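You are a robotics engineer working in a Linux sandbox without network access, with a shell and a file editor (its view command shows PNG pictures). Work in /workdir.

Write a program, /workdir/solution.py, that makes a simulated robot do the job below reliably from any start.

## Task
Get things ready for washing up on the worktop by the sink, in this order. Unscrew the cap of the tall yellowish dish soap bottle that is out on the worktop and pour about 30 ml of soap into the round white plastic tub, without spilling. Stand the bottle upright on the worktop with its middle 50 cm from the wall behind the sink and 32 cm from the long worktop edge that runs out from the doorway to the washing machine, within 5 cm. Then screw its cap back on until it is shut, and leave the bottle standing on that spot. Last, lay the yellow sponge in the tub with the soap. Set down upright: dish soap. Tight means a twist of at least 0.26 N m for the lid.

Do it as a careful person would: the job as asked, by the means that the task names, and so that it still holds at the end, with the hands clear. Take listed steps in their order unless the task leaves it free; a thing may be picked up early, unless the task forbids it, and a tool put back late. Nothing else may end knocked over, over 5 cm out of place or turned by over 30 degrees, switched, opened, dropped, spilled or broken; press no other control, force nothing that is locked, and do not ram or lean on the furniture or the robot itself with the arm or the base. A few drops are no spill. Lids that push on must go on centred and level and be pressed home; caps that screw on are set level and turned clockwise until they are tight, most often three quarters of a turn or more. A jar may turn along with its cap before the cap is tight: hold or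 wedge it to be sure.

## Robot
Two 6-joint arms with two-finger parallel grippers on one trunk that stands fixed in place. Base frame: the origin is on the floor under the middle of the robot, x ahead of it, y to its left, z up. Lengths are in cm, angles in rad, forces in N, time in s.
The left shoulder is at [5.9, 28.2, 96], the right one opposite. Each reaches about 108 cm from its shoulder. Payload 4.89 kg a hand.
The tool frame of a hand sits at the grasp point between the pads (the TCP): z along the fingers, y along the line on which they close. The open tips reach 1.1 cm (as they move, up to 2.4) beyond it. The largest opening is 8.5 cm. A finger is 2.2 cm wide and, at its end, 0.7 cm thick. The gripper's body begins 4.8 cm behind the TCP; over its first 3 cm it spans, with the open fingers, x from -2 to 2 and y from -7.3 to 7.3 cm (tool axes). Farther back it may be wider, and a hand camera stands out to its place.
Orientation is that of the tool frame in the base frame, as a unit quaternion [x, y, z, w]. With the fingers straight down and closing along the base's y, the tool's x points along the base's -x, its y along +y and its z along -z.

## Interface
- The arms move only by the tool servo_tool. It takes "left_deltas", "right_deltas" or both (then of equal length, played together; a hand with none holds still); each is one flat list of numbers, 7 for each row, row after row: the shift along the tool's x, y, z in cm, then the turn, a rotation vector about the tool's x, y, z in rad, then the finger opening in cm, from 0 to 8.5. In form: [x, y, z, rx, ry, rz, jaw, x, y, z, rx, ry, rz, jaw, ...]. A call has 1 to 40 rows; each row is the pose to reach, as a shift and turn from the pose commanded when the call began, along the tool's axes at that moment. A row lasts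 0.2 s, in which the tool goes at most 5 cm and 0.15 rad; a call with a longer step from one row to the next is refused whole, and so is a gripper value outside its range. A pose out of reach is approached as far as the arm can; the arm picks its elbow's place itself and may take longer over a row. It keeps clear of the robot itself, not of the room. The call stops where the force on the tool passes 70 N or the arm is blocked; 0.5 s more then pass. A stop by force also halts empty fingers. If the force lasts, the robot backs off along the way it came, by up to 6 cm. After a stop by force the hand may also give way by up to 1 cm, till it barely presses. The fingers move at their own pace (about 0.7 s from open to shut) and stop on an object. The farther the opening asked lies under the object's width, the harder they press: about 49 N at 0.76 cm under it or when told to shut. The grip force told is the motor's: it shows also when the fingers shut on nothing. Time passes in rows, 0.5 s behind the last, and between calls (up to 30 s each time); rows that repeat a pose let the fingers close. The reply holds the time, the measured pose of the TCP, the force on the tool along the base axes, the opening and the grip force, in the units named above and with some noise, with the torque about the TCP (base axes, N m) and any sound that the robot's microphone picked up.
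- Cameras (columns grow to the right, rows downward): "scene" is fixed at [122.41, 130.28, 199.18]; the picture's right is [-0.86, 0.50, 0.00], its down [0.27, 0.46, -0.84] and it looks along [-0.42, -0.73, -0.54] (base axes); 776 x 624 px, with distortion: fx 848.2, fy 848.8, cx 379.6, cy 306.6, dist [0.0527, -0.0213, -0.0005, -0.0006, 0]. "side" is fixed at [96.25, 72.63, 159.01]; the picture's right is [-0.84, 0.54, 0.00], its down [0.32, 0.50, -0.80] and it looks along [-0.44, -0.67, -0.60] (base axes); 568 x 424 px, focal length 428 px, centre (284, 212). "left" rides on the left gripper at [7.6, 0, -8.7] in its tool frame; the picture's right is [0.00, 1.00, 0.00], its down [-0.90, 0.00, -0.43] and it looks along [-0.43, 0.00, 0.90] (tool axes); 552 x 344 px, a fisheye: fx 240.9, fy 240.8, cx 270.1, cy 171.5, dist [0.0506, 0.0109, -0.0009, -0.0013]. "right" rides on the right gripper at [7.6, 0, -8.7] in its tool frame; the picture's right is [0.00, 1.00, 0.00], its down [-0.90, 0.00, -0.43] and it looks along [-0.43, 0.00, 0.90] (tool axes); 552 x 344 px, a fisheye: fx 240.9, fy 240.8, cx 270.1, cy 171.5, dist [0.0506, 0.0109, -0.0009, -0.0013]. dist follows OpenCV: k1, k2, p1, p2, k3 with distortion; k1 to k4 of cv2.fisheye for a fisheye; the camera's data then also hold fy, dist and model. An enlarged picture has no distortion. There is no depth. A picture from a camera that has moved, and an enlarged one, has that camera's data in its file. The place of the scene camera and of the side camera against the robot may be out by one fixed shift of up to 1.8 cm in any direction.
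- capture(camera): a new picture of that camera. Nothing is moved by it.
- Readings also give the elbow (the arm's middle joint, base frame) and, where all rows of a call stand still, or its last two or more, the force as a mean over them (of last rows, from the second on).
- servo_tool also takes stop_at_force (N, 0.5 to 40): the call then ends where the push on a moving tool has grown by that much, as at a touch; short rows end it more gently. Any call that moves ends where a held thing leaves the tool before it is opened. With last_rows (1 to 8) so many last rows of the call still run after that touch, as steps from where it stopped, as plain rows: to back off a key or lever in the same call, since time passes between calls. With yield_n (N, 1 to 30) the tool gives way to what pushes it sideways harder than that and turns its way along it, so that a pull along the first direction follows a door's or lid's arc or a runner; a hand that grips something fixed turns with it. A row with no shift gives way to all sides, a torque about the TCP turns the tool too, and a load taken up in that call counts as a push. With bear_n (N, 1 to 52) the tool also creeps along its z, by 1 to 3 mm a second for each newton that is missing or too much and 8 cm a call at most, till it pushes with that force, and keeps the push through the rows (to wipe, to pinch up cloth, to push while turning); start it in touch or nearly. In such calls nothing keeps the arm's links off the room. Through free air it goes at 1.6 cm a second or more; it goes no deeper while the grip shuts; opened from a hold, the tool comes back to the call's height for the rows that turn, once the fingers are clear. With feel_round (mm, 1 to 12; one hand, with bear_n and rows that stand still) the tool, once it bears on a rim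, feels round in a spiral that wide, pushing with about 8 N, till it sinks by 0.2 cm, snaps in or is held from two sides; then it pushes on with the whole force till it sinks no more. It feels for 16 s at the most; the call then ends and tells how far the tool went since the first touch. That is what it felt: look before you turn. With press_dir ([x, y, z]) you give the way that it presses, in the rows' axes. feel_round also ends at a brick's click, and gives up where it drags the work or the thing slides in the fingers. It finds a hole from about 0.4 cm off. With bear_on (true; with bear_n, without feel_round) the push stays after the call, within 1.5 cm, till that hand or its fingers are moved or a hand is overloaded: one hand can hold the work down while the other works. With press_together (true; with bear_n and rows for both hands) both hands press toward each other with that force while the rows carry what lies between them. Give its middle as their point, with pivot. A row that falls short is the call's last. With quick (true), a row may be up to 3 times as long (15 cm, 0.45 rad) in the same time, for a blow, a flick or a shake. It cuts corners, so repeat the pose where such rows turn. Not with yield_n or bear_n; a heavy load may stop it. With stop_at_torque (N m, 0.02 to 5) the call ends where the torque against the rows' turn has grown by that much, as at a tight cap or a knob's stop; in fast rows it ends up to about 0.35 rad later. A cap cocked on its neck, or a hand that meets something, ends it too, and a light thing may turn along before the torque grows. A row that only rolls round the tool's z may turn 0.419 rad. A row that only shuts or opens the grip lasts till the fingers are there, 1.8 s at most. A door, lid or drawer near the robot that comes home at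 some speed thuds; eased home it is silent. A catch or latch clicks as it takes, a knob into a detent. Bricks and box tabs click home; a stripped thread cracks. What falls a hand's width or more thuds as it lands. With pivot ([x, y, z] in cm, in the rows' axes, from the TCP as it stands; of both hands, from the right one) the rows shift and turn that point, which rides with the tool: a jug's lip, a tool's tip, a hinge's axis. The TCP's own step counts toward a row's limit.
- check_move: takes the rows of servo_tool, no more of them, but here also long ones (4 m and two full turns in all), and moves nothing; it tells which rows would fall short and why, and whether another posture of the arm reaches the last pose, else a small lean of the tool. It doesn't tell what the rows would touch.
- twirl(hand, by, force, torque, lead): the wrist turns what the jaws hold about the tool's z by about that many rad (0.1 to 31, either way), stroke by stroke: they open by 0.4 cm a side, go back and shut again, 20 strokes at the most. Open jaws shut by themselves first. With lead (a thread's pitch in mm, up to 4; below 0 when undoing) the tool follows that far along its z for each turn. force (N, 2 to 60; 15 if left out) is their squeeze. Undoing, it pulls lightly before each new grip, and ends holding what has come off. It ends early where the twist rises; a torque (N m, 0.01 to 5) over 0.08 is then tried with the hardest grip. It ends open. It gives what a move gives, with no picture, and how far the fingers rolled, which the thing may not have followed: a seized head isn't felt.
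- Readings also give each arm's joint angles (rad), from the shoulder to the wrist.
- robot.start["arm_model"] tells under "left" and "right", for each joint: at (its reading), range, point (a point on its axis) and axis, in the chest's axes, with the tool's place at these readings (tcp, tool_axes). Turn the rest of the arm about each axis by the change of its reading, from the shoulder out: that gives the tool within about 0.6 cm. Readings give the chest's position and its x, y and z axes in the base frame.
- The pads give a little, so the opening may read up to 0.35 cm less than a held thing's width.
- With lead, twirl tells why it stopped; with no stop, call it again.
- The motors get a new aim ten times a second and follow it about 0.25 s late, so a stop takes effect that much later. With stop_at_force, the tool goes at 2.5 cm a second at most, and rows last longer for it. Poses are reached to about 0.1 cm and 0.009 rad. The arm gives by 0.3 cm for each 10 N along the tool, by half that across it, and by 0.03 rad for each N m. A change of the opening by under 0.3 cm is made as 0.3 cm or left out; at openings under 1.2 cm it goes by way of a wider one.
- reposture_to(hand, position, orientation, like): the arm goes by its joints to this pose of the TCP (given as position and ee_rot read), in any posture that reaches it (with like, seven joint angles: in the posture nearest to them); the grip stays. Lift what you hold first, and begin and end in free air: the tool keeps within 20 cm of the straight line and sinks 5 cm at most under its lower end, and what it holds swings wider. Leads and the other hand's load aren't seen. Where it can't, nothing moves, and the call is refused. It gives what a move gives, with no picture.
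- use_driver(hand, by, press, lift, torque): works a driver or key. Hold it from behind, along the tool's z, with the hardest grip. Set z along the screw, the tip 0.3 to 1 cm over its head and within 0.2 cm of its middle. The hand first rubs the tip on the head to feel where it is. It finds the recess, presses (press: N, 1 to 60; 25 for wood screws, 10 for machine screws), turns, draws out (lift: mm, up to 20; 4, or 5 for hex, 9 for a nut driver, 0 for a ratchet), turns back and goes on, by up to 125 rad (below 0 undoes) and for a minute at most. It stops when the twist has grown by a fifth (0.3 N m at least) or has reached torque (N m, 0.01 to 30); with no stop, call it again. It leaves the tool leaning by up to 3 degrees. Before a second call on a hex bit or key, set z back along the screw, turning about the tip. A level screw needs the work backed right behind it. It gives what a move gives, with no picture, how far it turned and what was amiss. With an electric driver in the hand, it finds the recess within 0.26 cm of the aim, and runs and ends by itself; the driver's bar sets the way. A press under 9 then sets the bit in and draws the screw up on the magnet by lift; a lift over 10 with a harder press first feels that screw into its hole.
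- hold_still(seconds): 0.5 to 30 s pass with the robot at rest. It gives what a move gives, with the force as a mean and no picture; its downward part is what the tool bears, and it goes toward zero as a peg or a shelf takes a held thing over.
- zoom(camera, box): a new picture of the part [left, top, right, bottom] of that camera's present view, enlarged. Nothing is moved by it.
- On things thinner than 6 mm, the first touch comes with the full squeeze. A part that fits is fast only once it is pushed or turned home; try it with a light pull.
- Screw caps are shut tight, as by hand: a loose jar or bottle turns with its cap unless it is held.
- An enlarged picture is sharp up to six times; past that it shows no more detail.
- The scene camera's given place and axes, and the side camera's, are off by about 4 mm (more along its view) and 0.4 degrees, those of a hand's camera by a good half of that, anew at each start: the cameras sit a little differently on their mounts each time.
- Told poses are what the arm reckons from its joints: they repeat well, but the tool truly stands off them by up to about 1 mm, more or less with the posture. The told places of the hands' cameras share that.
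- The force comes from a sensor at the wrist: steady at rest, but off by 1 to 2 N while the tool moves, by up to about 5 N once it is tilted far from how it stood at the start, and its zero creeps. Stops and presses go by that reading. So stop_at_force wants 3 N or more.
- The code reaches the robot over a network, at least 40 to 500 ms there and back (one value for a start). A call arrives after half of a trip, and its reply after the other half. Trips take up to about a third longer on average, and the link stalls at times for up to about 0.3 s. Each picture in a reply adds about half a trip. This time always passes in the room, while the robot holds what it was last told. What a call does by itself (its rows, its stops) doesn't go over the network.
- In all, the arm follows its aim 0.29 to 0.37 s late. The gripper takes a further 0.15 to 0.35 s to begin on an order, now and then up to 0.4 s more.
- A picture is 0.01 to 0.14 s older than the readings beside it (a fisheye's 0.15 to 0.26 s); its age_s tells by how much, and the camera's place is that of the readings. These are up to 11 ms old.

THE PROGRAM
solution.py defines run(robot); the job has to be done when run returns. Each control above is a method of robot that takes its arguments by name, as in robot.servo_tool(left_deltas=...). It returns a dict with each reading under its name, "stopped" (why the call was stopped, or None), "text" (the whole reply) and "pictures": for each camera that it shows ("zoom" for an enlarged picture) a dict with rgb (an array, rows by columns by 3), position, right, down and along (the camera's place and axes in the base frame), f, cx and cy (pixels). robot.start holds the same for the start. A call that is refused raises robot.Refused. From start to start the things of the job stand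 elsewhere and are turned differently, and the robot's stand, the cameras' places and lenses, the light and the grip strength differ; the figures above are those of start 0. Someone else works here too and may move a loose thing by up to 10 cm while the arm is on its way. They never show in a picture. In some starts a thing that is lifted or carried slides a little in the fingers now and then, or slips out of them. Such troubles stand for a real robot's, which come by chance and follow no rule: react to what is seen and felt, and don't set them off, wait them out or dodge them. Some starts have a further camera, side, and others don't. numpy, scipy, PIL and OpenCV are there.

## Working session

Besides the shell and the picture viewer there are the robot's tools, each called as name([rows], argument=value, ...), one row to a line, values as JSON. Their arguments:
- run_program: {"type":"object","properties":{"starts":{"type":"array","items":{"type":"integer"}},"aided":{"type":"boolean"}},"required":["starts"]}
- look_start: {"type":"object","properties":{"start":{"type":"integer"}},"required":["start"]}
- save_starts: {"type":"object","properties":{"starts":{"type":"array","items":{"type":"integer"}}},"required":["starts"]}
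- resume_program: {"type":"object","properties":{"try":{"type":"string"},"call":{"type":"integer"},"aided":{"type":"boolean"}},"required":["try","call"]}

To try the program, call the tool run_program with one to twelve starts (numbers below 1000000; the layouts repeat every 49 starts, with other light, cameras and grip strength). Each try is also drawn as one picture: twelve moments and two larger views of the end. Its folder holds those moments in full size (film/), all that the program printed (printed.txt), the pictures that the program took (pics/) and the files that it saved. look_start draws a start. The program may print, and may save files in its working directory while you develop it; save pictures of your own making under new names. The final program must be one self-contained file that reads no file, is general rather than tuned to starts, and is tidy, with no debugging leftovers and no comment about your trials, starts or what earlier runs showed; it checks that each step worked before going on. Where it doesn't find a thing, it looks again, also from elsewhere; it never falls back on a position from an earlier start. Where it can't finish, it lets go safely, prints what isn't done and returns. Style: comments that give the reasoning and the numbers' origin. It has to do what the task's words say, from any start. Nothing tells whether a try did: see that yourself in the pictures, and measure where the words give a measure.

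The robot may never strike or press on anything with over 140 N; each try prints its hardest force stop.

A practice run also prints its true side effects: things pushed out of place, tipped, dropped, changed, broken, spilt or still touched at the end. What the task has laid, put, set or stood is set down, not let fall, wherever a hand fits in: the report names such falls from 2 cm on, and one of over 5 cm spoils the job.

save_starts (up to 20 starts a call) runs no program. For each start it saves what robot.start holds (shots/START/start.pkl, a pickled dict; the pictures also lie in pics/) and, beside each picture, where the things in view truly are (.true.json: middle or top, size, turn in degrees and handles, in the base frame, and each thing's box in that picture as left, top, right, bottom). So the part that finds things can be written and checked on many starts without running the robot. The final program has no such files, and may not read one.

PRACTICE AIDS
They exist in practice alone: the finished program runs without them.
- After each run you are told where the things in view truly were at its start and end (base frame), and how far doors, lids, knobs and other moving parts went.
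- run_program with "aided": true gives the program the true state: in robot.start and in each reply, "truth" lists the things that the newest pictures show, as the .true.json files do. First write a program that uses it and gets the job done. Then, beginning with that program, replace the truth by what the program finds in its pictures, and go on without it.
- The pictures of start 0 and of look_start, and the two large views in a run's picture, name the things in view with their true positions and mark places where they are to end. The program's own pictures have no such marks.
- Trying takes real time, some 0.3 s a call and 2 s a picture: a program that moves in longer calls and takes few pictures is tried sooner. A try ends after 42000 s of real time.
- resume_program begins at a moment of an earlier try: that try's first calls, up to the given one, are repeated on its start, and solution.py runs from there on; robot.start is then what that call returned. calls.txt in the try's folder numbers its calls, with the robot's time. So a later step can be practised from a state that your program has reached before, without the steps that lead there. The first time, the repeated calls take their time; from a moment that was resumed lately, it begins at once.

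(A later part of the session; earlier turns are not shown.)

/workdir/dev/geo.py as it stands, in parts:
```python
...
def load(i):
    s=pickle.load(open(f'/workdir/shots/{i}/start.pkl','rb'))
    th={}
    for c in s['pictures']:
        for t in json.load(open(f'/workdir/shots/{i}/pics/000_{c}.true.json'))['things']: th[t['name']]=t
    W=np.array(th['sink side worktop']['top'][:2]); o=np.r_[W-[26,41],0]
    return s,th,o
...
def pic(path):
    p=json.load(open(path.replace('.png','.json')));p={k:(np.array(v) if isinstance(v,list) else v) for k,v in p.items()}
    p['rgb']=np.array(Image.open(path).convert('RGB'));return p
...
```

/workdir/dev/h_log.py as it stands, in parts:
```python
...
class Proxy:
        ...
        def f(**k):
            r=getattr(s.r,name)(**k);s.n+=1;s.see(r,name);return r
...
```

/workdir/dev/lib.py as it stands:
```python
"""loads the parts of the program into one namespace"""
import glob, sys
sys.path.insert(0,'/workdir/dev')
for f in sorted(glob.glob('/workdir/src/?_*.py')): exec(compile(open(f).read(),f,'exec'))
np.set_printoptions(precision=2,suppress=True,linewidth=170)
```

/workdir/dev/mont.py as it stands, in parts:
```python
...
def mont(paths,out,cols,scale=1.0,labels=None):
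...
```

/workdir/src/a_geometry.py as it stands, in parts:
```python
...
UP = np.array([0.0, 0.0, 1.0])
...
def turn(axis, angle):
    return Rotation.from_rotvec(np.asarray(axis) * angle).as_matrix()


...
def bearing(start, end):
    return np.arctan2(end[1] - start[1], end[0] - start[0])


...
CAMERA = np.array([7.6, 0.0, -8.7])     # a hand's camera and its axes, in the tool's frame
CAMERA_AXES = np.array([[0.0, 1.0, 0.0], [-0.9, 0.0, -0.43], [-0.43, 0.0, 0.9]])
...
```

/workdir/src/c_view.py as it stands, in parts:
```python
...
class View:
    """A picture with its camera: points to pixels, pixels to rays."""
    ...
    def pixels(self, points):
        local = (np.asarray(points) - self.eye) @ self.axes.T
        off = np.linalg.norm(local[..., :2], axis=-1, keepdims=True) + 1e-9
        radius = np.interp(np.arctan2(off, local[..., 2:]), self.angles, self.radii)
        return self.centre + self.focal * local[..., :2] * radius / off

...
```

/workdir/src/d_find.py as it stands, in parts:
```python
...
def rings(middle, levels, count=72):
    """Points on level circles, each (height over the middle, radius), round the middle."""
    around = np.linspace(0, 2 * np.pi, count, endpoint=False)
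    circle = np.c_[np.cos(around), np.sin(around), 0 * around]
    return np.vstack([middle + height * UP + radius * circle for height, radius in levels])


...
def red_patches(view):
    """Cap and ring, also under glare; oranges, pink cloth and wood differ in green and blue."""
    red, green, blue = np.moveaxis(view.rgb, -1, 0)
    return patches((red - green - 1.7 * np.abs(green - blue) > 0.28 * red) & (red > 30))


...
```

```bash
cd /workdir && ls runs && ls runs/014_start0 runs/014_start0/pics | head -120 && cat runs/014_start0/printed.txt | tail -60; cat dev/geo.py dev/mont.py
```

```text
003_start0
004_start0
005_start0
006_start0
007_start0
008_start0
009_start0
010_start0
011_start0
012_start0
013_start0
013_start11
013_start23
013_start24
013_start3
013_start4
014_start0
014_start1
014_start11
014_start23
014_start24
014_start6
runs/014_start0:
calls.txt
film
film.png
pics
printed.txt
solution.py
views.pkl

runs/014_start0/pics:
000_left.json
000_left.png
000_right.json
000_right.png
000_scene.json
000_scene.png
000_side.json
000_side.png
008_left.json
008_left.png
009_zoom.json
009_zoom.png
010_zoom.json
010_zoom.png
013_left.json
013_left.png
015_left.json
015_left.png
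016_zoom.json
016_zoom.png
019_zoom.json
019_zoom.png
020_zoom.json
020_zoom.png
022_zoom.json
022_zoom.png
025_zoom.json
025_zoom.png
036_zoom.json
036_zoom.png
037_zoom.json
037_zoom.png
041_zoom.json
041_zoom.png
043_zoom.json
043_zoom.png
047_zoom.json
047_zoom.png
049_zoom.json
049_zoom.png
078_zoom.json
078_zoom.png
081_zoom.json
081_zoom.png
084_zoom.json
084_zoom.png
085_zoom.json
085_zoom.png
091_zoom.json
091_zoom.png
092_zoom.json
092_zoom.png
094_right.json
094_right.png
097_right.json
097_right.png
100_zoom.json
100_zoom.png
101_zoom.json
101_zoom.png
103_right.json
103_right.png
106_right.json
106_right.png
109_zoom.json
109_zoom.png
110_zoom.json
110_zoom.png
112_right.json
112_right.png
115_right.json
115_right.png
118_zoom.json
118_zoom.png
119_zoom.json
119_zoom.png
121_right.json
121_right.png
124_right.json
124_right.png
127_zoom.json
127_zoom.png
128_zoom.json
128_zoom.png
131_zoom.json
131_zoom.png
132_zoom.json
132_zoom.png
      turn err -1.0
#38 69s hover -> None
   #39 71.0 |l [67.73, 32.14, 113.08] F[-0.4, -0.4, -0.4] T[0.02, -0.06, 0.02] w6.52 |r [68.14, 31.94, 102.26] F[-0.9, 0.2, 0.9] T[0.03, 0.0, -0.11] w4.28 []
   #40 note bottle [ 0.22 -0.23 10.5 ]
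      turn err 7.0
   #41 72.3 |l [67.89, 32.04, 113.0] F[-0.8, -0.4, 0.1] T[0.03, -0.09, 0.04] w6.52 |r [68.14, 31.94, 102.26] F[-0.9, 0.3, 0.9] T[0.08, -0.04, -0.12] w4.28 []
   #42 74.2 |l [67.88, 32.07, 113.04] F[0.5, 1.2, 0.7] T[0.01, -0.11, 0.03] w3.12 |r [68.12, 31.92, 102.27] F[-2.0, -1.2, 0.4] T[0.08, -0.07, -0.14] w4.28 []
#42 74s take_cap -> True
   #43 78.7 |l [67.82, 31.54, 113.11] F[2.2, 4.8, 0.0] T[0.35, -0.23, -0.01] w3.12 |r [68.09, 31.84, 102.27] F[-2.8, -5.7, 0.0] T[0.27, -0.05, 0.06] w4.28 []
   #44 81.1 |l [67.79, 31.55, 113.11] F[0.0, -0.2, 0.3] T[0.03, 0.03, 0.02] w4.64 |r [68.13, 31.94, 102.29] F[-1.3, -0.5, 0.7] T[-0.03, 0.1, -0.07] w4.28 []
   #45 84.4 |l [67.86, 32.0, 113.1] F[-0.1, -0.5, -0.8] T[0.04, -0.05, 0.01] w4.64 |r [68.15, 31.94, 102.29] F[-0.7, -0.5, 0.4] T[0.03, 0.03, -0.03] w4.28 []
   #46 86.1 |l [67.87, 32.04, 113.13] F[0.2, 1.3, 1.2] T[0.08, -0.18, 0.03] w3.08 |r [68.11, 31.9, 102.29] F[-1.6, -1.5, 0.2] T[0.09, -0.02, -0.09] w4.28 []
#46 86s regrip_cap -> [ 68.36  31.7  111.56]
   #47 90.4 |l [67.83, 31.58, 113.23] F[1.9, 5.0, 2.3] T[0.27, -0.16, -0.05] w3.08 |r [68.13, 31.87, 102.29] F[-1.8, -3.6, -0.5] T[0.26, -0.1, -0.04] w4.24 []
   #48 93.2 |l [67.85, 31.65, 113.2] F[-0.5, 0.8, 0.4] T[-0.1, -0.02, -0.03] w4.6 |r [68.18, 31.95, 102.29] F[-0.5, 0.3, -0.4] T[0.05, -0.02, -0.08] w4.24 []
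   #49 96.5 |l [67.92, 32.05, 113.16] F[-0.1, -0.4, 0.1] T[0.05, -0.01, 0.01] w4.6 |r [68.18, 31.94, 102.29] F[-0.9, 0.3, -0.7] T[0.05, -0.01, -0.12] w4.24 []
   #50 98.2 |l [67.93, 32.08, 113.17] F[0.1, 0.1, 0.3] T[0.08, -0.06, 0.01] w3.12 |r [68.17, 31.93, 102.29] F[-0.9, 0.0, -0.6] T[0.07, -0.03, -0.11] w4.24 []
#50 98s regrip_cap -> [ 68.37  31.71 111.62]
   #51 102.6 |l [67.81, 31.58, 113.26] F[1.8, 4.9, 0.0] T[0.09, -0.08, -0.07] w3.12 |r [68.13, 31.87, 102.29] F[-2.2, -3.6, -0.6] T[0.29, -0.09, -0.06] w4.24 []
   #52 104.1 |l [67.82, 31.54, 113.38] F[0.5, 1.8, -1.5] T[0.25, -0.15, -0.02] w3.12 |r [68.1, 31.85, 102.43] F[-0.9, -1.7, -0.7] T[0.0, 0.06, -0.06] w4.24 ['stopped in row 5 (left hand): the force on the tool changed by as much as was asked; the commanded pose now li']
   #53 105.1 |l [67.89, 31.5, 113.31] F[-0.3, 3.6, -0.4] T[0.36, -0.22, -0.03] w3.12 |r [68.14, 31.77, 102.35] F[0.0, -3.1, -2.8] T[0.07, 0.05, -0.01] w4.24 []
   #54 106.8 |l [67.85, 31.36, 113.26] F[0.4, -0.4, 0.2] T[0.06, 0.1, 0.03] w4.6 |r [68.14, 31.87, 102.42] F[-0.3, -0.1, -3.3] T[0.16, -0.1, -0.05] w4.24 []
   #55 110.1 |l [67.95, 31.95, 113.25] F[-0.3, -0.3, -0.1] T[0.01, -0.03, 0.01] w4.6 |r [68.15, 31.86, 102.42] F[-0.2, -0.2, -3.4] T[0.16, -0.11, -0.02] w4.24 []
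   #56 111.8 |l [67.95, 31.97, 113.25] F[-0.2, 0.2, 0.3] T[-0.09, 0.03, -0.03] w3.15 |r [68.15, 31.87, 102.41] F[0.5, 0.0, -3.9] T[0.16, -0.11, 0.03] w4.24 []
#56 112s regrip_cap -> [ 68.38  31.72 111.68]
   #57 116.2 |l [67.88, 31.46, 113.37] F[1.0, 3.2, 1.1] T[0.12, 0.07, 0.04] w3.15 |r [68.13, 31.82, 102.44] F[-1.0, -2.9, -3.4] T[0.33, -0.03, -0.13] w4.24 []
   #58 117.9 |l [67.94, 31.4, 114.07] F[1.0, 0.9, -1.5] T[0.05, -0.05, 0.01] w3.15 |r [68.11, 31.89, 102.43] F[-1.7, -0.8, -1.9] T[0.17, -0.13, -0.11] w4.24 []
   #59 119.2 |l [67.92, 31.41, 115.32] F[0.2, -0.2, -0.2] T[0.04, 0.04, 0.01] w3.15 |r [68.14, 31.9, 102.4] F[-0.6, -0.2, -2.0] T[0.03, 0.02, -0.05] w4.24 []
   #60 121.7 |l [67.87, 31.72, 115.34] F[0.2, 0.0, -0.3] T[0.01, 0.03, 0.0] w3.15 |r [68.15, 31.9, 102.4] F[-0.5, -0.3, -2.2] T[0.07, -0.01, -0.03] w4.24 []
#60 122s unscrew -> None
   lid [68.1, 31.7, 114.0] -74.0 1 bottle [68.1, 31.9, 101.2] 41.0 1
   #63 note tub [ 0.  -0.3  3.5]
   lid [55.1, 78.9, 95.1] -28.0 1 bottle [68.1, 31.9, 101.1] 41.0 1
   ~dish soap now [68.1, 31.9, 103.2] 41.0 1
   ~dish soap now [68.1, 31.9, 110.2] 41.0 1
pour az 32.99106360808326
   ~dish soap now [58.1, 12.3, 109.8] 32.0 1
   lid [55.1, 78.9, 95.1] -28.0 1 bottle [58.1, 12.3, 109.8] 32.0 1
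   ~dish soap now [57.6, 13.1, 102.9] 32.0 61
   #74 note tub [0.5 0.6 3.5]
   ~dish soap now [58.1, 14.1, 102.9] 32.0 61
   ~dish soap now [58.6, 13.2, 109.8] 32.0 1
DIP 98 2 150.1
   lid [55.1, 78.9, 95.1] -28.0 1 bottle [58.7, 13.2, 109.8] 32.0 1
   ~dish soap now [58.1, 14.1, 102.9] 32.0 60
   #82 note tub [0.5 0.7 3.5]
   ~dish soap now [58.6, 13.3, 109.7] 32.0 1
DIP 104 2 161.6
   lid [55.1, 78.9, 95.1] -28.0 1 bottle [58.6, 13.3, 109.8] 32.0 1
   ~dish soap now [58.1, 14.2, 102.9] 32.0 61
   #90 note tub [0.5 0.6 3.5]
   ~dish soap now [58.6, 13.2, 109.8] 32.0 1
DIP 104 6 173.8
   lid [55.1, 78.9, 95.1] -28.0 1 bottle [58.6, 13.2, 109.8] 32.0 1
   ~dish soap now [58.0, 14.0, 102.9] 29.0 60
   #98 note tub [0.6 0.7 3.5]
   ~dish soap now [58.4, 13.1, 110.0] 25.0 1
DIP 110 2 185.7
   lid [55.1, 78.9, 95.1] -28.0 1 bottle [58.5, 13.1, 110.1] 25.0 0
   lid [55.1, 78.9, 95.1] -28.0 1 bottle [58.5, 13.1, 110.1] 25.0 0
import pickle, json, numpy as np, cv2
def load(i):
    s=pickle.load(open(f'/workdir/shots/{i}/start.pkl','rb'))
    th={}
    for c in s['pictures']:
        for t in json.load(open(f'/workdir/shots/{i}/pics/000_{c}.true.json'))['things']: th[t['name']]=t
    W=np.array(th['sink side worktop']['top'][:2]); o=np.r_[W-[26,41],0]
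    return s,th,o
def K(p): return np.array([[p['f'],0,p['cx']],[0,p.get('fy',p['f']),p['cy']],[0,0,1.]])
def Rm(p): return np.array([p['right'],p['down'],p['along']],float)
def rays(p,uv):
    uv=np.asarray(uv,float).reshape(-1,1,2)
    if p.get('model')=='fisheye': n=cv2.fisheye.undistortPoints(uv,K(p),np.array(p['dist'],float))
    elif 'dist' in p: n=cv2.undistortPoints(uv,K(p),np.array(p['dist'],float))
    else: n=cv2.undistortPoints(uv,K(p),None)
    d=np.c_[n.reshape(-1,2),np.ones(len(uv))]@Rm(p)
    return d/np.linalg.norm(d,axis=1,keepdims=True)
def proj(p,X):
    c=(np.asarray(X,float).reshape(-1,3)-p['position'])@Rm(p).T
    if p.get('model')=='fisheye':
        r=np.hypot(c[:,0],c[:,1]);th=np.arctan2(r,c[:,2]);k=p['dist']
        d=th*(1+k[0]*th**2+k[1]*th**4+k[2]*th**6+k[3]*th**8)/np.maximum(r,1e-9)
        return np.c_[p['cx']+p['f']*d*c[:,0],p['cy']+p['fy']*d*c[:,1]]
    return cv2.projectPoints(c,np.zeros(3),np.zeros(3),K(p),np.array(p.get('dist',[0]*5),float))[0].reshape(-1,2)
def tri(obs):
    A=np.zeros((3,3));b=np.zeros(3);L=[]
    for i,cam,uv in obs:
        s,th,o=load(i);p=s['pictures'][cam];d=rays(p,uv)[0];M=np.eye(3)-np.outer(d,d);A+=M;b+=M@(p['position']-o);L.append((M,p['position']-o))
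    X=np.linalg.solve(A,b)
    return np.round(X,1),[round(float(np.linalg.norm(M@(X-c))),1) for M,c in L]
def onz(i,cam,uv,z):
    s,th,o=load(i);p=s['pictures'][cam];d=rays(p,uv)[0]
    return np.round(p['position']+d*(z-p['position'][2])/d[2]-o,1)
from PIL import Image
def pic(path):
    p=json.load(open(path.replace('.png','.json')));p={k:(np.array(v) if isinstance(v,list) else v) for k,v in p.items()}
    p['rgb']=np.array(Image.open(path).convert('RGB'));return p
def ell(c,a,b,yaw,z,n=90):
    t=np.linspace(0,2*np.pi,n);y=np.radians(yaw)
    return np.c_[c[0]+a*np.cos(t)*np.cos(y)-b*np.sin(t)*np.sin(y),c[1]+a*np.cos(t)*np.sin(y)+b*np.sin(t)*np.cos(y),np.full(n,z)]
def draw(im,uv,col=(0,255,255),s=1):
    cv2.polylines(im,[np.round(((uv+.5)*s-.5)*16).astype(np.int32)],False,col,1,cv2.LINE_AA,4)
import sys
from PIL import Image, ImageDraw
def mont(paths,out,cols,scale=1.0,labels=None):
    ims=[Image.open(p).convert('RGB') if isinstance(p,str) else Image.fromarray(p) for p in paths]
    w=max(i.width for i in ims);h=max(i.height for i in ims)
    w=int(w*scale);h=int(h*scale)
    rows=(len(ims)+cols-1)//cols
    M=Image.new('RGB',(w*cols,h*rows))
    for k,i in enumerate(ims):
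        i=i.resize((int(i.width*scale),int(i.height*scale)),Image.LANCZOS)
        ImageDraw.Draw(i).text((4,4),str(labels[k]) if labels else (paths[k][-40:] if isinstance(paths[k],str) else str(k)),fill=(255,0,255))
        M.paste(i,((k%cols)*w,(k//cols)*h))
    M.save(out)
if __name__=='__main__':
    mont(sys.argv[4:],sys.argv[1],int(sys.argv[2]),float(sys.argv[3]))
```

```bash
cd /workdir && P=runs/014_start0/pics && python3 dev/mont.py /tmp/m.png 4 0.75 $P/085_zoom.png $P/092_zoom.png $P/101_zoom.png $P/110_zoom.png $P/119_zoom.png $P/128_zoom.png $P/132_zoom.png $P/091_zoom.png && python3 -c "
from PIL import Image
print(Image.open('$P/085_zoom.png').size)"; cat $P/092_zoom.json
```

```text
(552, 552)
{"position": [51.73, 8.09, 119.61], "right": [0.5445, -0.8387, -0.0013], "down": [-0.4586, -0.2965, -0.8377], "along": [0.7022, 0.4567, -0.5462], "f": 1136.9, "cx": 279.0, "cy": -40.4, "age_s": 0.183}
```

View /tmp/m.png

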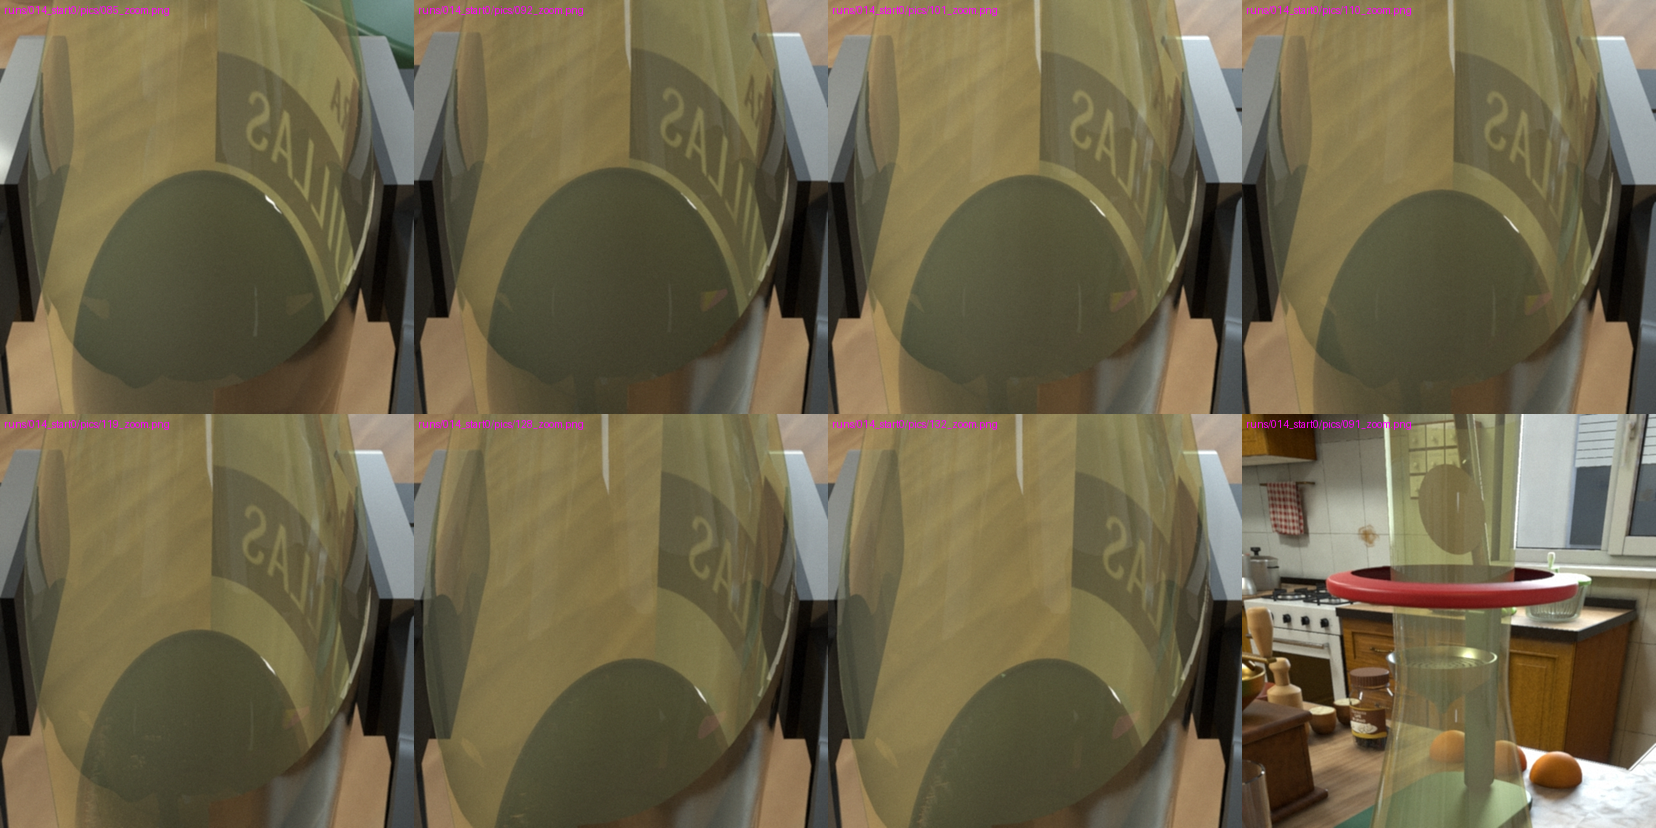

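```bash
cd /workdir && cat > dev/views.py <<'E'
import pickle, glob, numpy as np
from geo import pic
def views(run):
    """list of (n,name,truth,path)"""
    V=pickle.load(open(f'/workdir/runs/{run}/views.pkl','rb'))
    F=sorted(f for f in glob.glob(f'/workdir/runs/{run}/pics/*.png') if not f.split('/')[-1].startswith('000_'))
    assert len(V)==len(F),(len(V),len(F))
    return [(*v,f) for v,f in zip(V,F)]
E
cd dev && python3 - <<'E'
from views import *
from mont import mont
L=[];lab=[]
for s in (1,6,11,23,24):
    V=views(f'014_start{s}')
    # level pictures: zooms by right camera w/ cy<0
    k=[v for v in V if v[1]=='zoom' and pic(v[3])['cy']<0 and pic(v[3])['along'][2]>-.7 and abs(pic(v[3])['along'][2]+.546)<.03]
    print(s,[v[3][-12:] for v in k])
    for v in k[-6:]: L.append(v[3]);lab.append(f'{s} {v[3][-12:]}')
mont(L,'/tmp/m.png',6,0.55,lab)
E
```

```text
1 ['065_zoom.png', '072_zoom.png', '081_zoom.png', '091_zoom.png', '100_zoom.png', '110_zoom.png', '113_zoom.png']
6 []
11 []
23 ['082_zoom.png', '089_zoom.png', '098_zoom.png', '108_zoom.png', '117_zoom.png', '126_zoom.png', '130_zoom.png']
24 ['085_zoom.png', '093_zoom.png', '102_zoom.png', '112_zoom.png', '121_zoom.png', '130_zoom.png', '134_zoom.png']
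```

View /tmp/m.png

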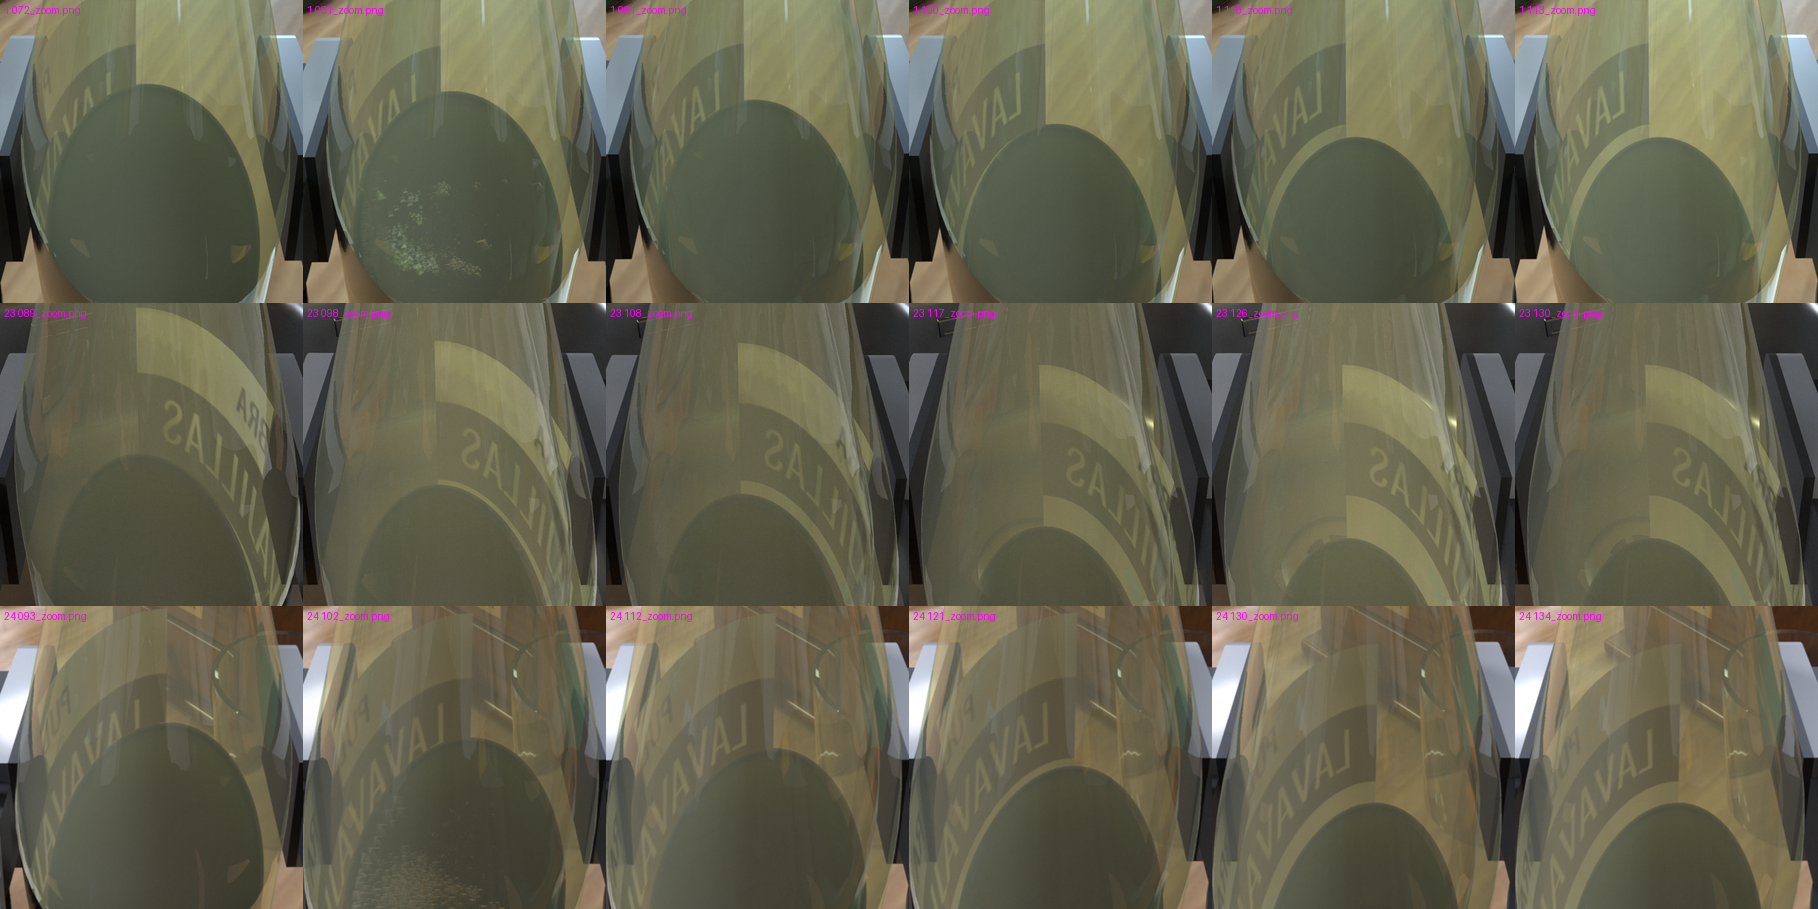

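```bash
cd /workdir
cd dev && python3 - <<'E'
from views import *
from mont import mont
L=[];lab=[]
for s in (0,1,23,24):
    V=views(f'014_start{s}')
    k=[i for i,v in enumerate(V) if v[1]=='zoom' and abs(pic(v[3])['along'][2]+.546)<.03 and pic(v[3])['cy']<0]
    for i in [k[0],k[1],k[2],k[-1]]: L.append(V[i-1][3]);lab.append(f'{s} {V[i-1][3][-12:]}')
mont(L,'/tmp/m.png',4,0.62,lab)
print(open(L[1].replace('png','json')).read())
E
grep -n "lid\|held\|thud" ../runs/014_start6/printed.txt ../runs/014_start11/printed.txt | tail
```

```text
{"position": [51.73, 8.09, 119.61], "right": [0.5445, -0.8387, -0.0013], "down": [-0.4586, -0.2965, -0.8378], "along": [0.7022, 0.4567, -0.5461], "f": 728.5, "cx": 284.0, "cy": 626.2, "age_s": 0.17}
../runs/014_start6/printed.txt:19:   lid [52.7, 21.5, 111.6] -100.0 1 bottle [52.6, 21.5, 101.0] -100.0 1
../runs/014_start6/printed.txt:52:   lid [52.5, 21.1, 113.9] 146.0 1 bottle [52.5, 21.4, 101.1] -99.0 2
../runs/014_start6/printed.txt:54:   #46 97.0 |l [63.49, 68.57, 98.89] F[0.1, -1.5, -1.3] T[0.22, -0.02, 0.05] w2.0 |r [52.56, 21.34, 102.44] F[-0.7, 1.4, -1.5] T[0.15, -0.07, -0.11] w4.25 ['heard: thud', 'stopped in row 31 (left hand): the held thing left the tool; the commanded pose is now the measured one']
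../runs/014_start6/printed.txt:70:<run_path>.Trouble: the left hand did not get there: stopped in row 31 (left hand): the held thing left the tool; the commanded pose is now the measured one
../runs/014_start11/printed.txt:37:   lid [68.9, 37.3, 111.6] 42.0 1 bottle [68.8, 37.3, 101.0] 42.0 1
../runs/014_start11/printed.txt:70:   lid [68.8, 37.1, 114.0] -72.0 1 bottle [68.8, 37.3, 101.1] 43.0 1
../runs/014_start11/printed.txt:72:   #64 138.2 |l [56.23, 76.91, 112.4] F[-1.2, 0.0, 0.9] T[-0.01, -0.16, -0.08] w2.05 |r [68.84, 37.29, 102.38] F[-2.6, -5.4, -5.9] T[0.47, -0.47, 0.28] w4.26 ['heard: thud', 'stopped in row 21 (left hand): the held thing left the tool; the commanded pose is now the measured one']
../runs/014_start11/printed.txt:88:<run_path>.Trouble: the left hand did not get there: stopped in row 21 (left hand): the held thing left the tool; the commanded pose is now the measured one
```

View /tmp/m.png

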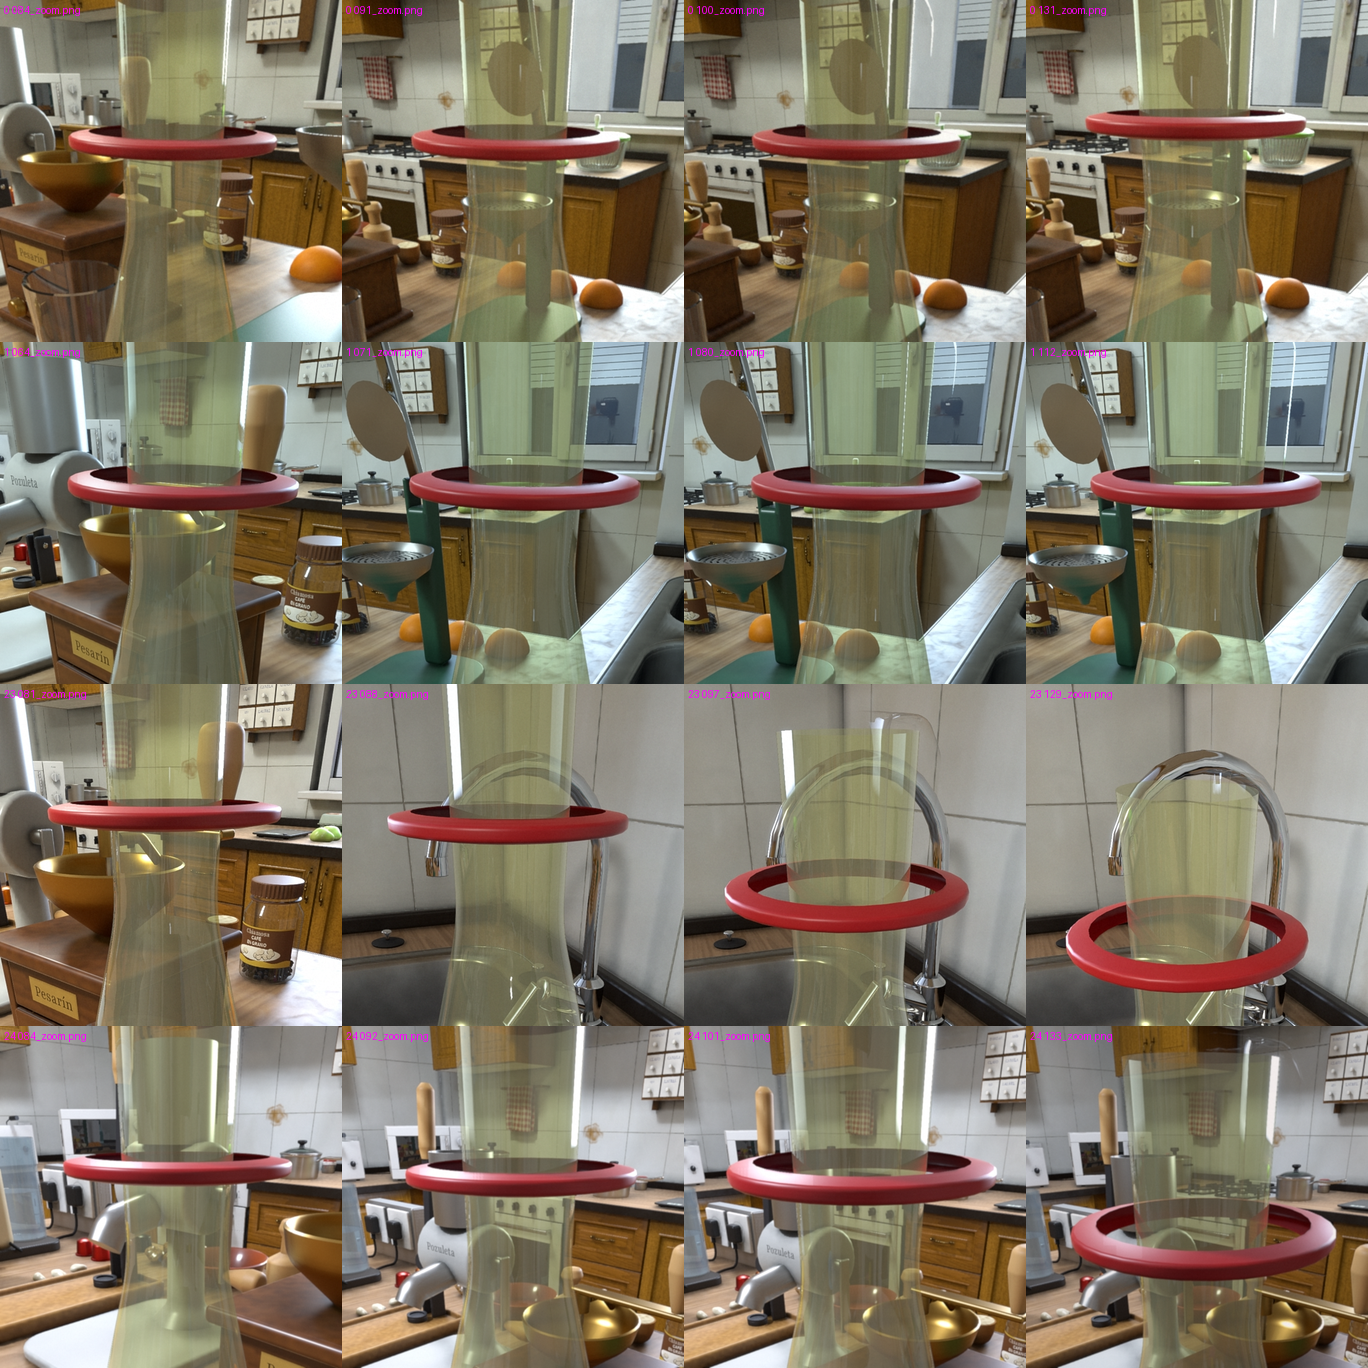

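```bash
cd /workdir/dev && cat > t_ring.py <<'E'
from lib import *
from views import *
def pairs(run):
    V=views(run)
    k=[i for i,v in enumerate(V) if v[1]=='zoom' and abs(pic(v[3])['along'][2]+.546)<.03 and pic(v[3])['cy']<0]
    return [(V[i-1],V[i]) for i in k]
def tool(v):
    A=(np.linalg.inv(CAMERA_AXES/np.linalg.norm(CAMERA_AXES,axis=1,keepdims=True))@v.axes).T
    return v.eye-A@CAMERA,A
def lean(n): return Rotation.from_rotvec([n[3],n[4],0]).as_matrix()
if __name__=='__main__':
    data=[]
    for s in (0,1,23,24):
        for a,b in pairs(f'014_start{s}'):
            v=View(pic(a[3]));P=red_patches(v);p=max(P,key=lambda p:np.ptp(p[:,0]))
            hull=cv2.convexHull(p.astype(np.int32))[:,0]
            data.append((s,v,hull,a[2]['dish soap']))
    ways=rings(np.zeros(3),[(0,1)],72)[:,:2].T
    def shape(n,q): return n[:3]+rings(np.zeros(3),[(-q[0],q[3]),(0,1.6),(q[1],1.6),(q[2],q[4])],120)@lean(n).T
    def res(n,q,v,h): return (v.pixels(shape(n,q))@ways).max(0)-(h@ways).max(0)
    q=np.array([.05,.08,.2,1.55,1.3]);N=[np.r_[tool(v)[0]+8*UP,0,0] for s,v,h,t in data]
    for it in range(12):
        N=[least_squares(res,n,args=(q,v,h),loss='soft_l1',f_scale=1).x for n,(s,v,h,t) in zip(N,data)]
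        q=least_squares(lambda q:np.concatenate([res(n,q,v,h) for n,(s,v,h,t) in zip(N,data)]),q,loss='soft_l1').x
    np.set_printoptions(precision=3)
    print(q)
    for n,(s,v,h,t) in zip(N,data):
        p,A=tool(v);az=bearing([0,0],A[:,2]);F=turn(UP,az)
        print(s,(n[:3]-p)@F,np.degrees(lean(n)[:,2]@F)[:2].round(1),'rms',np.abs(res(n,q,v,h)).mean().round(2),'truth',(np.array(t['centre'])-p)@F,t['yaw']-round(np.degrees(az)),t['tilt'])
E
python3 t_ring.py
```

```text
Traceback (most recent call last):
  File "/workdir/dev/t_ring.py", line 1, in <module>
    from lib import *
  File "/workdir/dev/lib.py", line 4, in <module>
    for f in sorted(glob.glob('/workdir/src/?_*.py')): exec(compile(open(f).read(),f,'exec'))
                                                            ~~~~~~~^^^^^^^^^^^^^^^^^^^^^^^^^
  File "/workdir/src/g_pour.py", line 3
    def park_cap(self):
IndentationError: unexpected indent
```

```bash
cd /workdir/dev && cat > lib.py <<'E'
"""loads the parts of the program into one namespace"""
import glob, sys
sys.path.insert(0,'/workdir/dev')
_src='\n\n'.join(open(f).read().rstrip('\n')+'\n' for f in sorted(glob.glob('/workdir/src/?_*.py')))
open('/tmp/lib_src.py','w').write(_src)
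exec(compile(_src,'/tmp/lib_src.py','exec'))
np.set_printoptions(precision=2,suppress=True,linewidth=170)
E
python3 t_ring.py
```

```text
[0.027 0.086 0.103 1.586 1.554]
0 [0.6   0.016 7.942] [11.2 -1.3] rms 1.03 truth [-0.023  0.056 -1.186] -1.0 1
0 [0.509 0.048 8.013] [-0.8 -1.1] rms 0.95 truth [ 0.012  0.052 -1.131] -1.0 1
0 [ 0.524 -0.014  8.015] [-0.7 -1.6] rms 1.0 truth [ 0.077  0.012 -1.112] -1.0 1
0 [ 0.526 -0.002  8.015] [-0.6 -1.5] rms 1.04 truth [-0.007  0.048 -1.181] -1.0 1
0 [ 0.55  -0.019  8.018] [-0.4 -1.6] rms 0.92 truth [-0.024  0.082 -1.149] -1.0 1
0 [0.337 0.079 8.274] [-0.7 -0.5] rms 0.8 truth [-0.331 -0.003 -0.836] -8.0 0
0 [0.345 0.081 8.275] [-0.7 -0.5] rms 0.73 truth [-0.332 -0.002 -0.836] -8.0 0
1 [-0.157 -0.107  8.043] [-1.9 -1.8] rms 1.82 truth [ 0.145  0.028 -1.214] -177.0 2
1 [-0.277 -0.124  8.076] [-2.8 -1.2] rms 0.78 truth [ 0.092  0.06  -1.261] -177.0 2
1 [-0.234 -0.118  8.072] [-2.8 -0.9] rms 0.86 truth [ 0.072  0.079 -1.245] -177.0 2
1 [-0.255 -0.098  8.07 ] [-2.9 -0.8] rms 0.91 truth [ 0.064  0.086 -1.272] -177.0 2
1 [-0.241 -0.092  8.072] [-2.7 -0.7] rms 0.95 truth [ 0.048  0.068 -1.246] -178.0 2
1 [-0.26  -0.144  8.073] [-2.8 -1.2] rms 0.9 truth [ 0.077  0.028 -1.232] -178.0 3
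1 [-0.261 -0.142  8.074] [-2.8 -1.1] rms 0.92 truth [ 0.077  0.028 -1.232] -178.0 3
23 [-0.209  0.135  8.211] [-0.5 -0.5] rms 1.57 truth [-0.07  -0.072 -1.119] 1.0 0
23 [-0.521  0.125  8.15 ] [-1.8  0.5] rms 0.57 truth [-0.23  -0.052 -1.176] 8.0 1
23 [-1.09   0.049  7.398] [-2.9 -0. ] rms 0.78 truth [-0.48  -0.045 -1.912] 8.0 2
23 [-1.085  0.072  7.399] [-2.8  0.2] rms 0.82 truth [-0.526  0.042 -1.896] 8.0 2
23 [-1.467  0.079  6.874] [-3.7 -0.1] rms 0.89 truth [-0.665 -0.018 -2.47 ] 8.0 3
23 [-1.479  0.078  6.874] [-3.8 -0.1] rms 0.9 truth [-0.68  -0.042 -2.411] 8.0 3
23 [-1.476  0.077  6.872] [-3.8 -0.1] rms 0.89 truth [-0.68  -0.042 -2.411] 8.0 3
24 [-0.131 -0.048  8.083] [-0.3 -0.6] rms 1.12 truth [-0.262  0.072 -1.167] -182.0 0
24 [-0.193  0.01   7.97 ] [-0.8 -0.8] rms 2.19 truth [-0.429  0.087 -1.232] -186.0 0
24 [-1.332 -0.064  8.08 ] [-2.3 -1.2] rms 2.46 truth [-0.867  0.108 -1.184] -189.0 3
24 [-1.335 -0.065  8.083] [-2.3 -1.1] rms 2.43 truth [-0.919  0.064 -1.061] -188.0 3
24 [-1.336 -0.088  8.075] [-2.5 -1.3] rms 2.29 truth [-0.932  0.063 -1.145] -188.0 3
24 [-1.639 -0.09   7.447] [-2.7 -1.4] rms 2.09 truth [-1.124  0.086 -1.785] -188.0 4
24 [-1.638 -0.091  7.448] [-2.8 -1.4] rms 2.03 truth [-1.124  0.086 -1.785] -188.0 4
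```

```bash
cd /workdir/dev && python3 - <<'E'
from t_ring import *
from mont import mont
L=[]
for s,k in((0,0),(1,0),(23,4),(24,1),(24,3),(24,6)):
    a,b=pairs(f'014_start{s}')[k];v=View(pic(a[3]));P=red_patches(v);p=max(P,key=lambda p:np.ptp(p[:,0]))
    y=int(p[:,1].mean());im=pic(a[3])['rgb'].copy();m=np.zeros_like(im);m[p[:,1],p[:,0]]=255
    r,g,bl=np.moveaxis(v.rgb,-1,0);red=((r-g-1.7*np.abs(g-bl))/r*400).clip(0,255).astype(np.uint8)
    L+=[im[y-90:y+90],m[y-90:y+90],np.dstack([red]*3)[y-90:y+90]]
mont(L,'/tmp/m.png',3,1.0)
E
```

```text
(no output)
```

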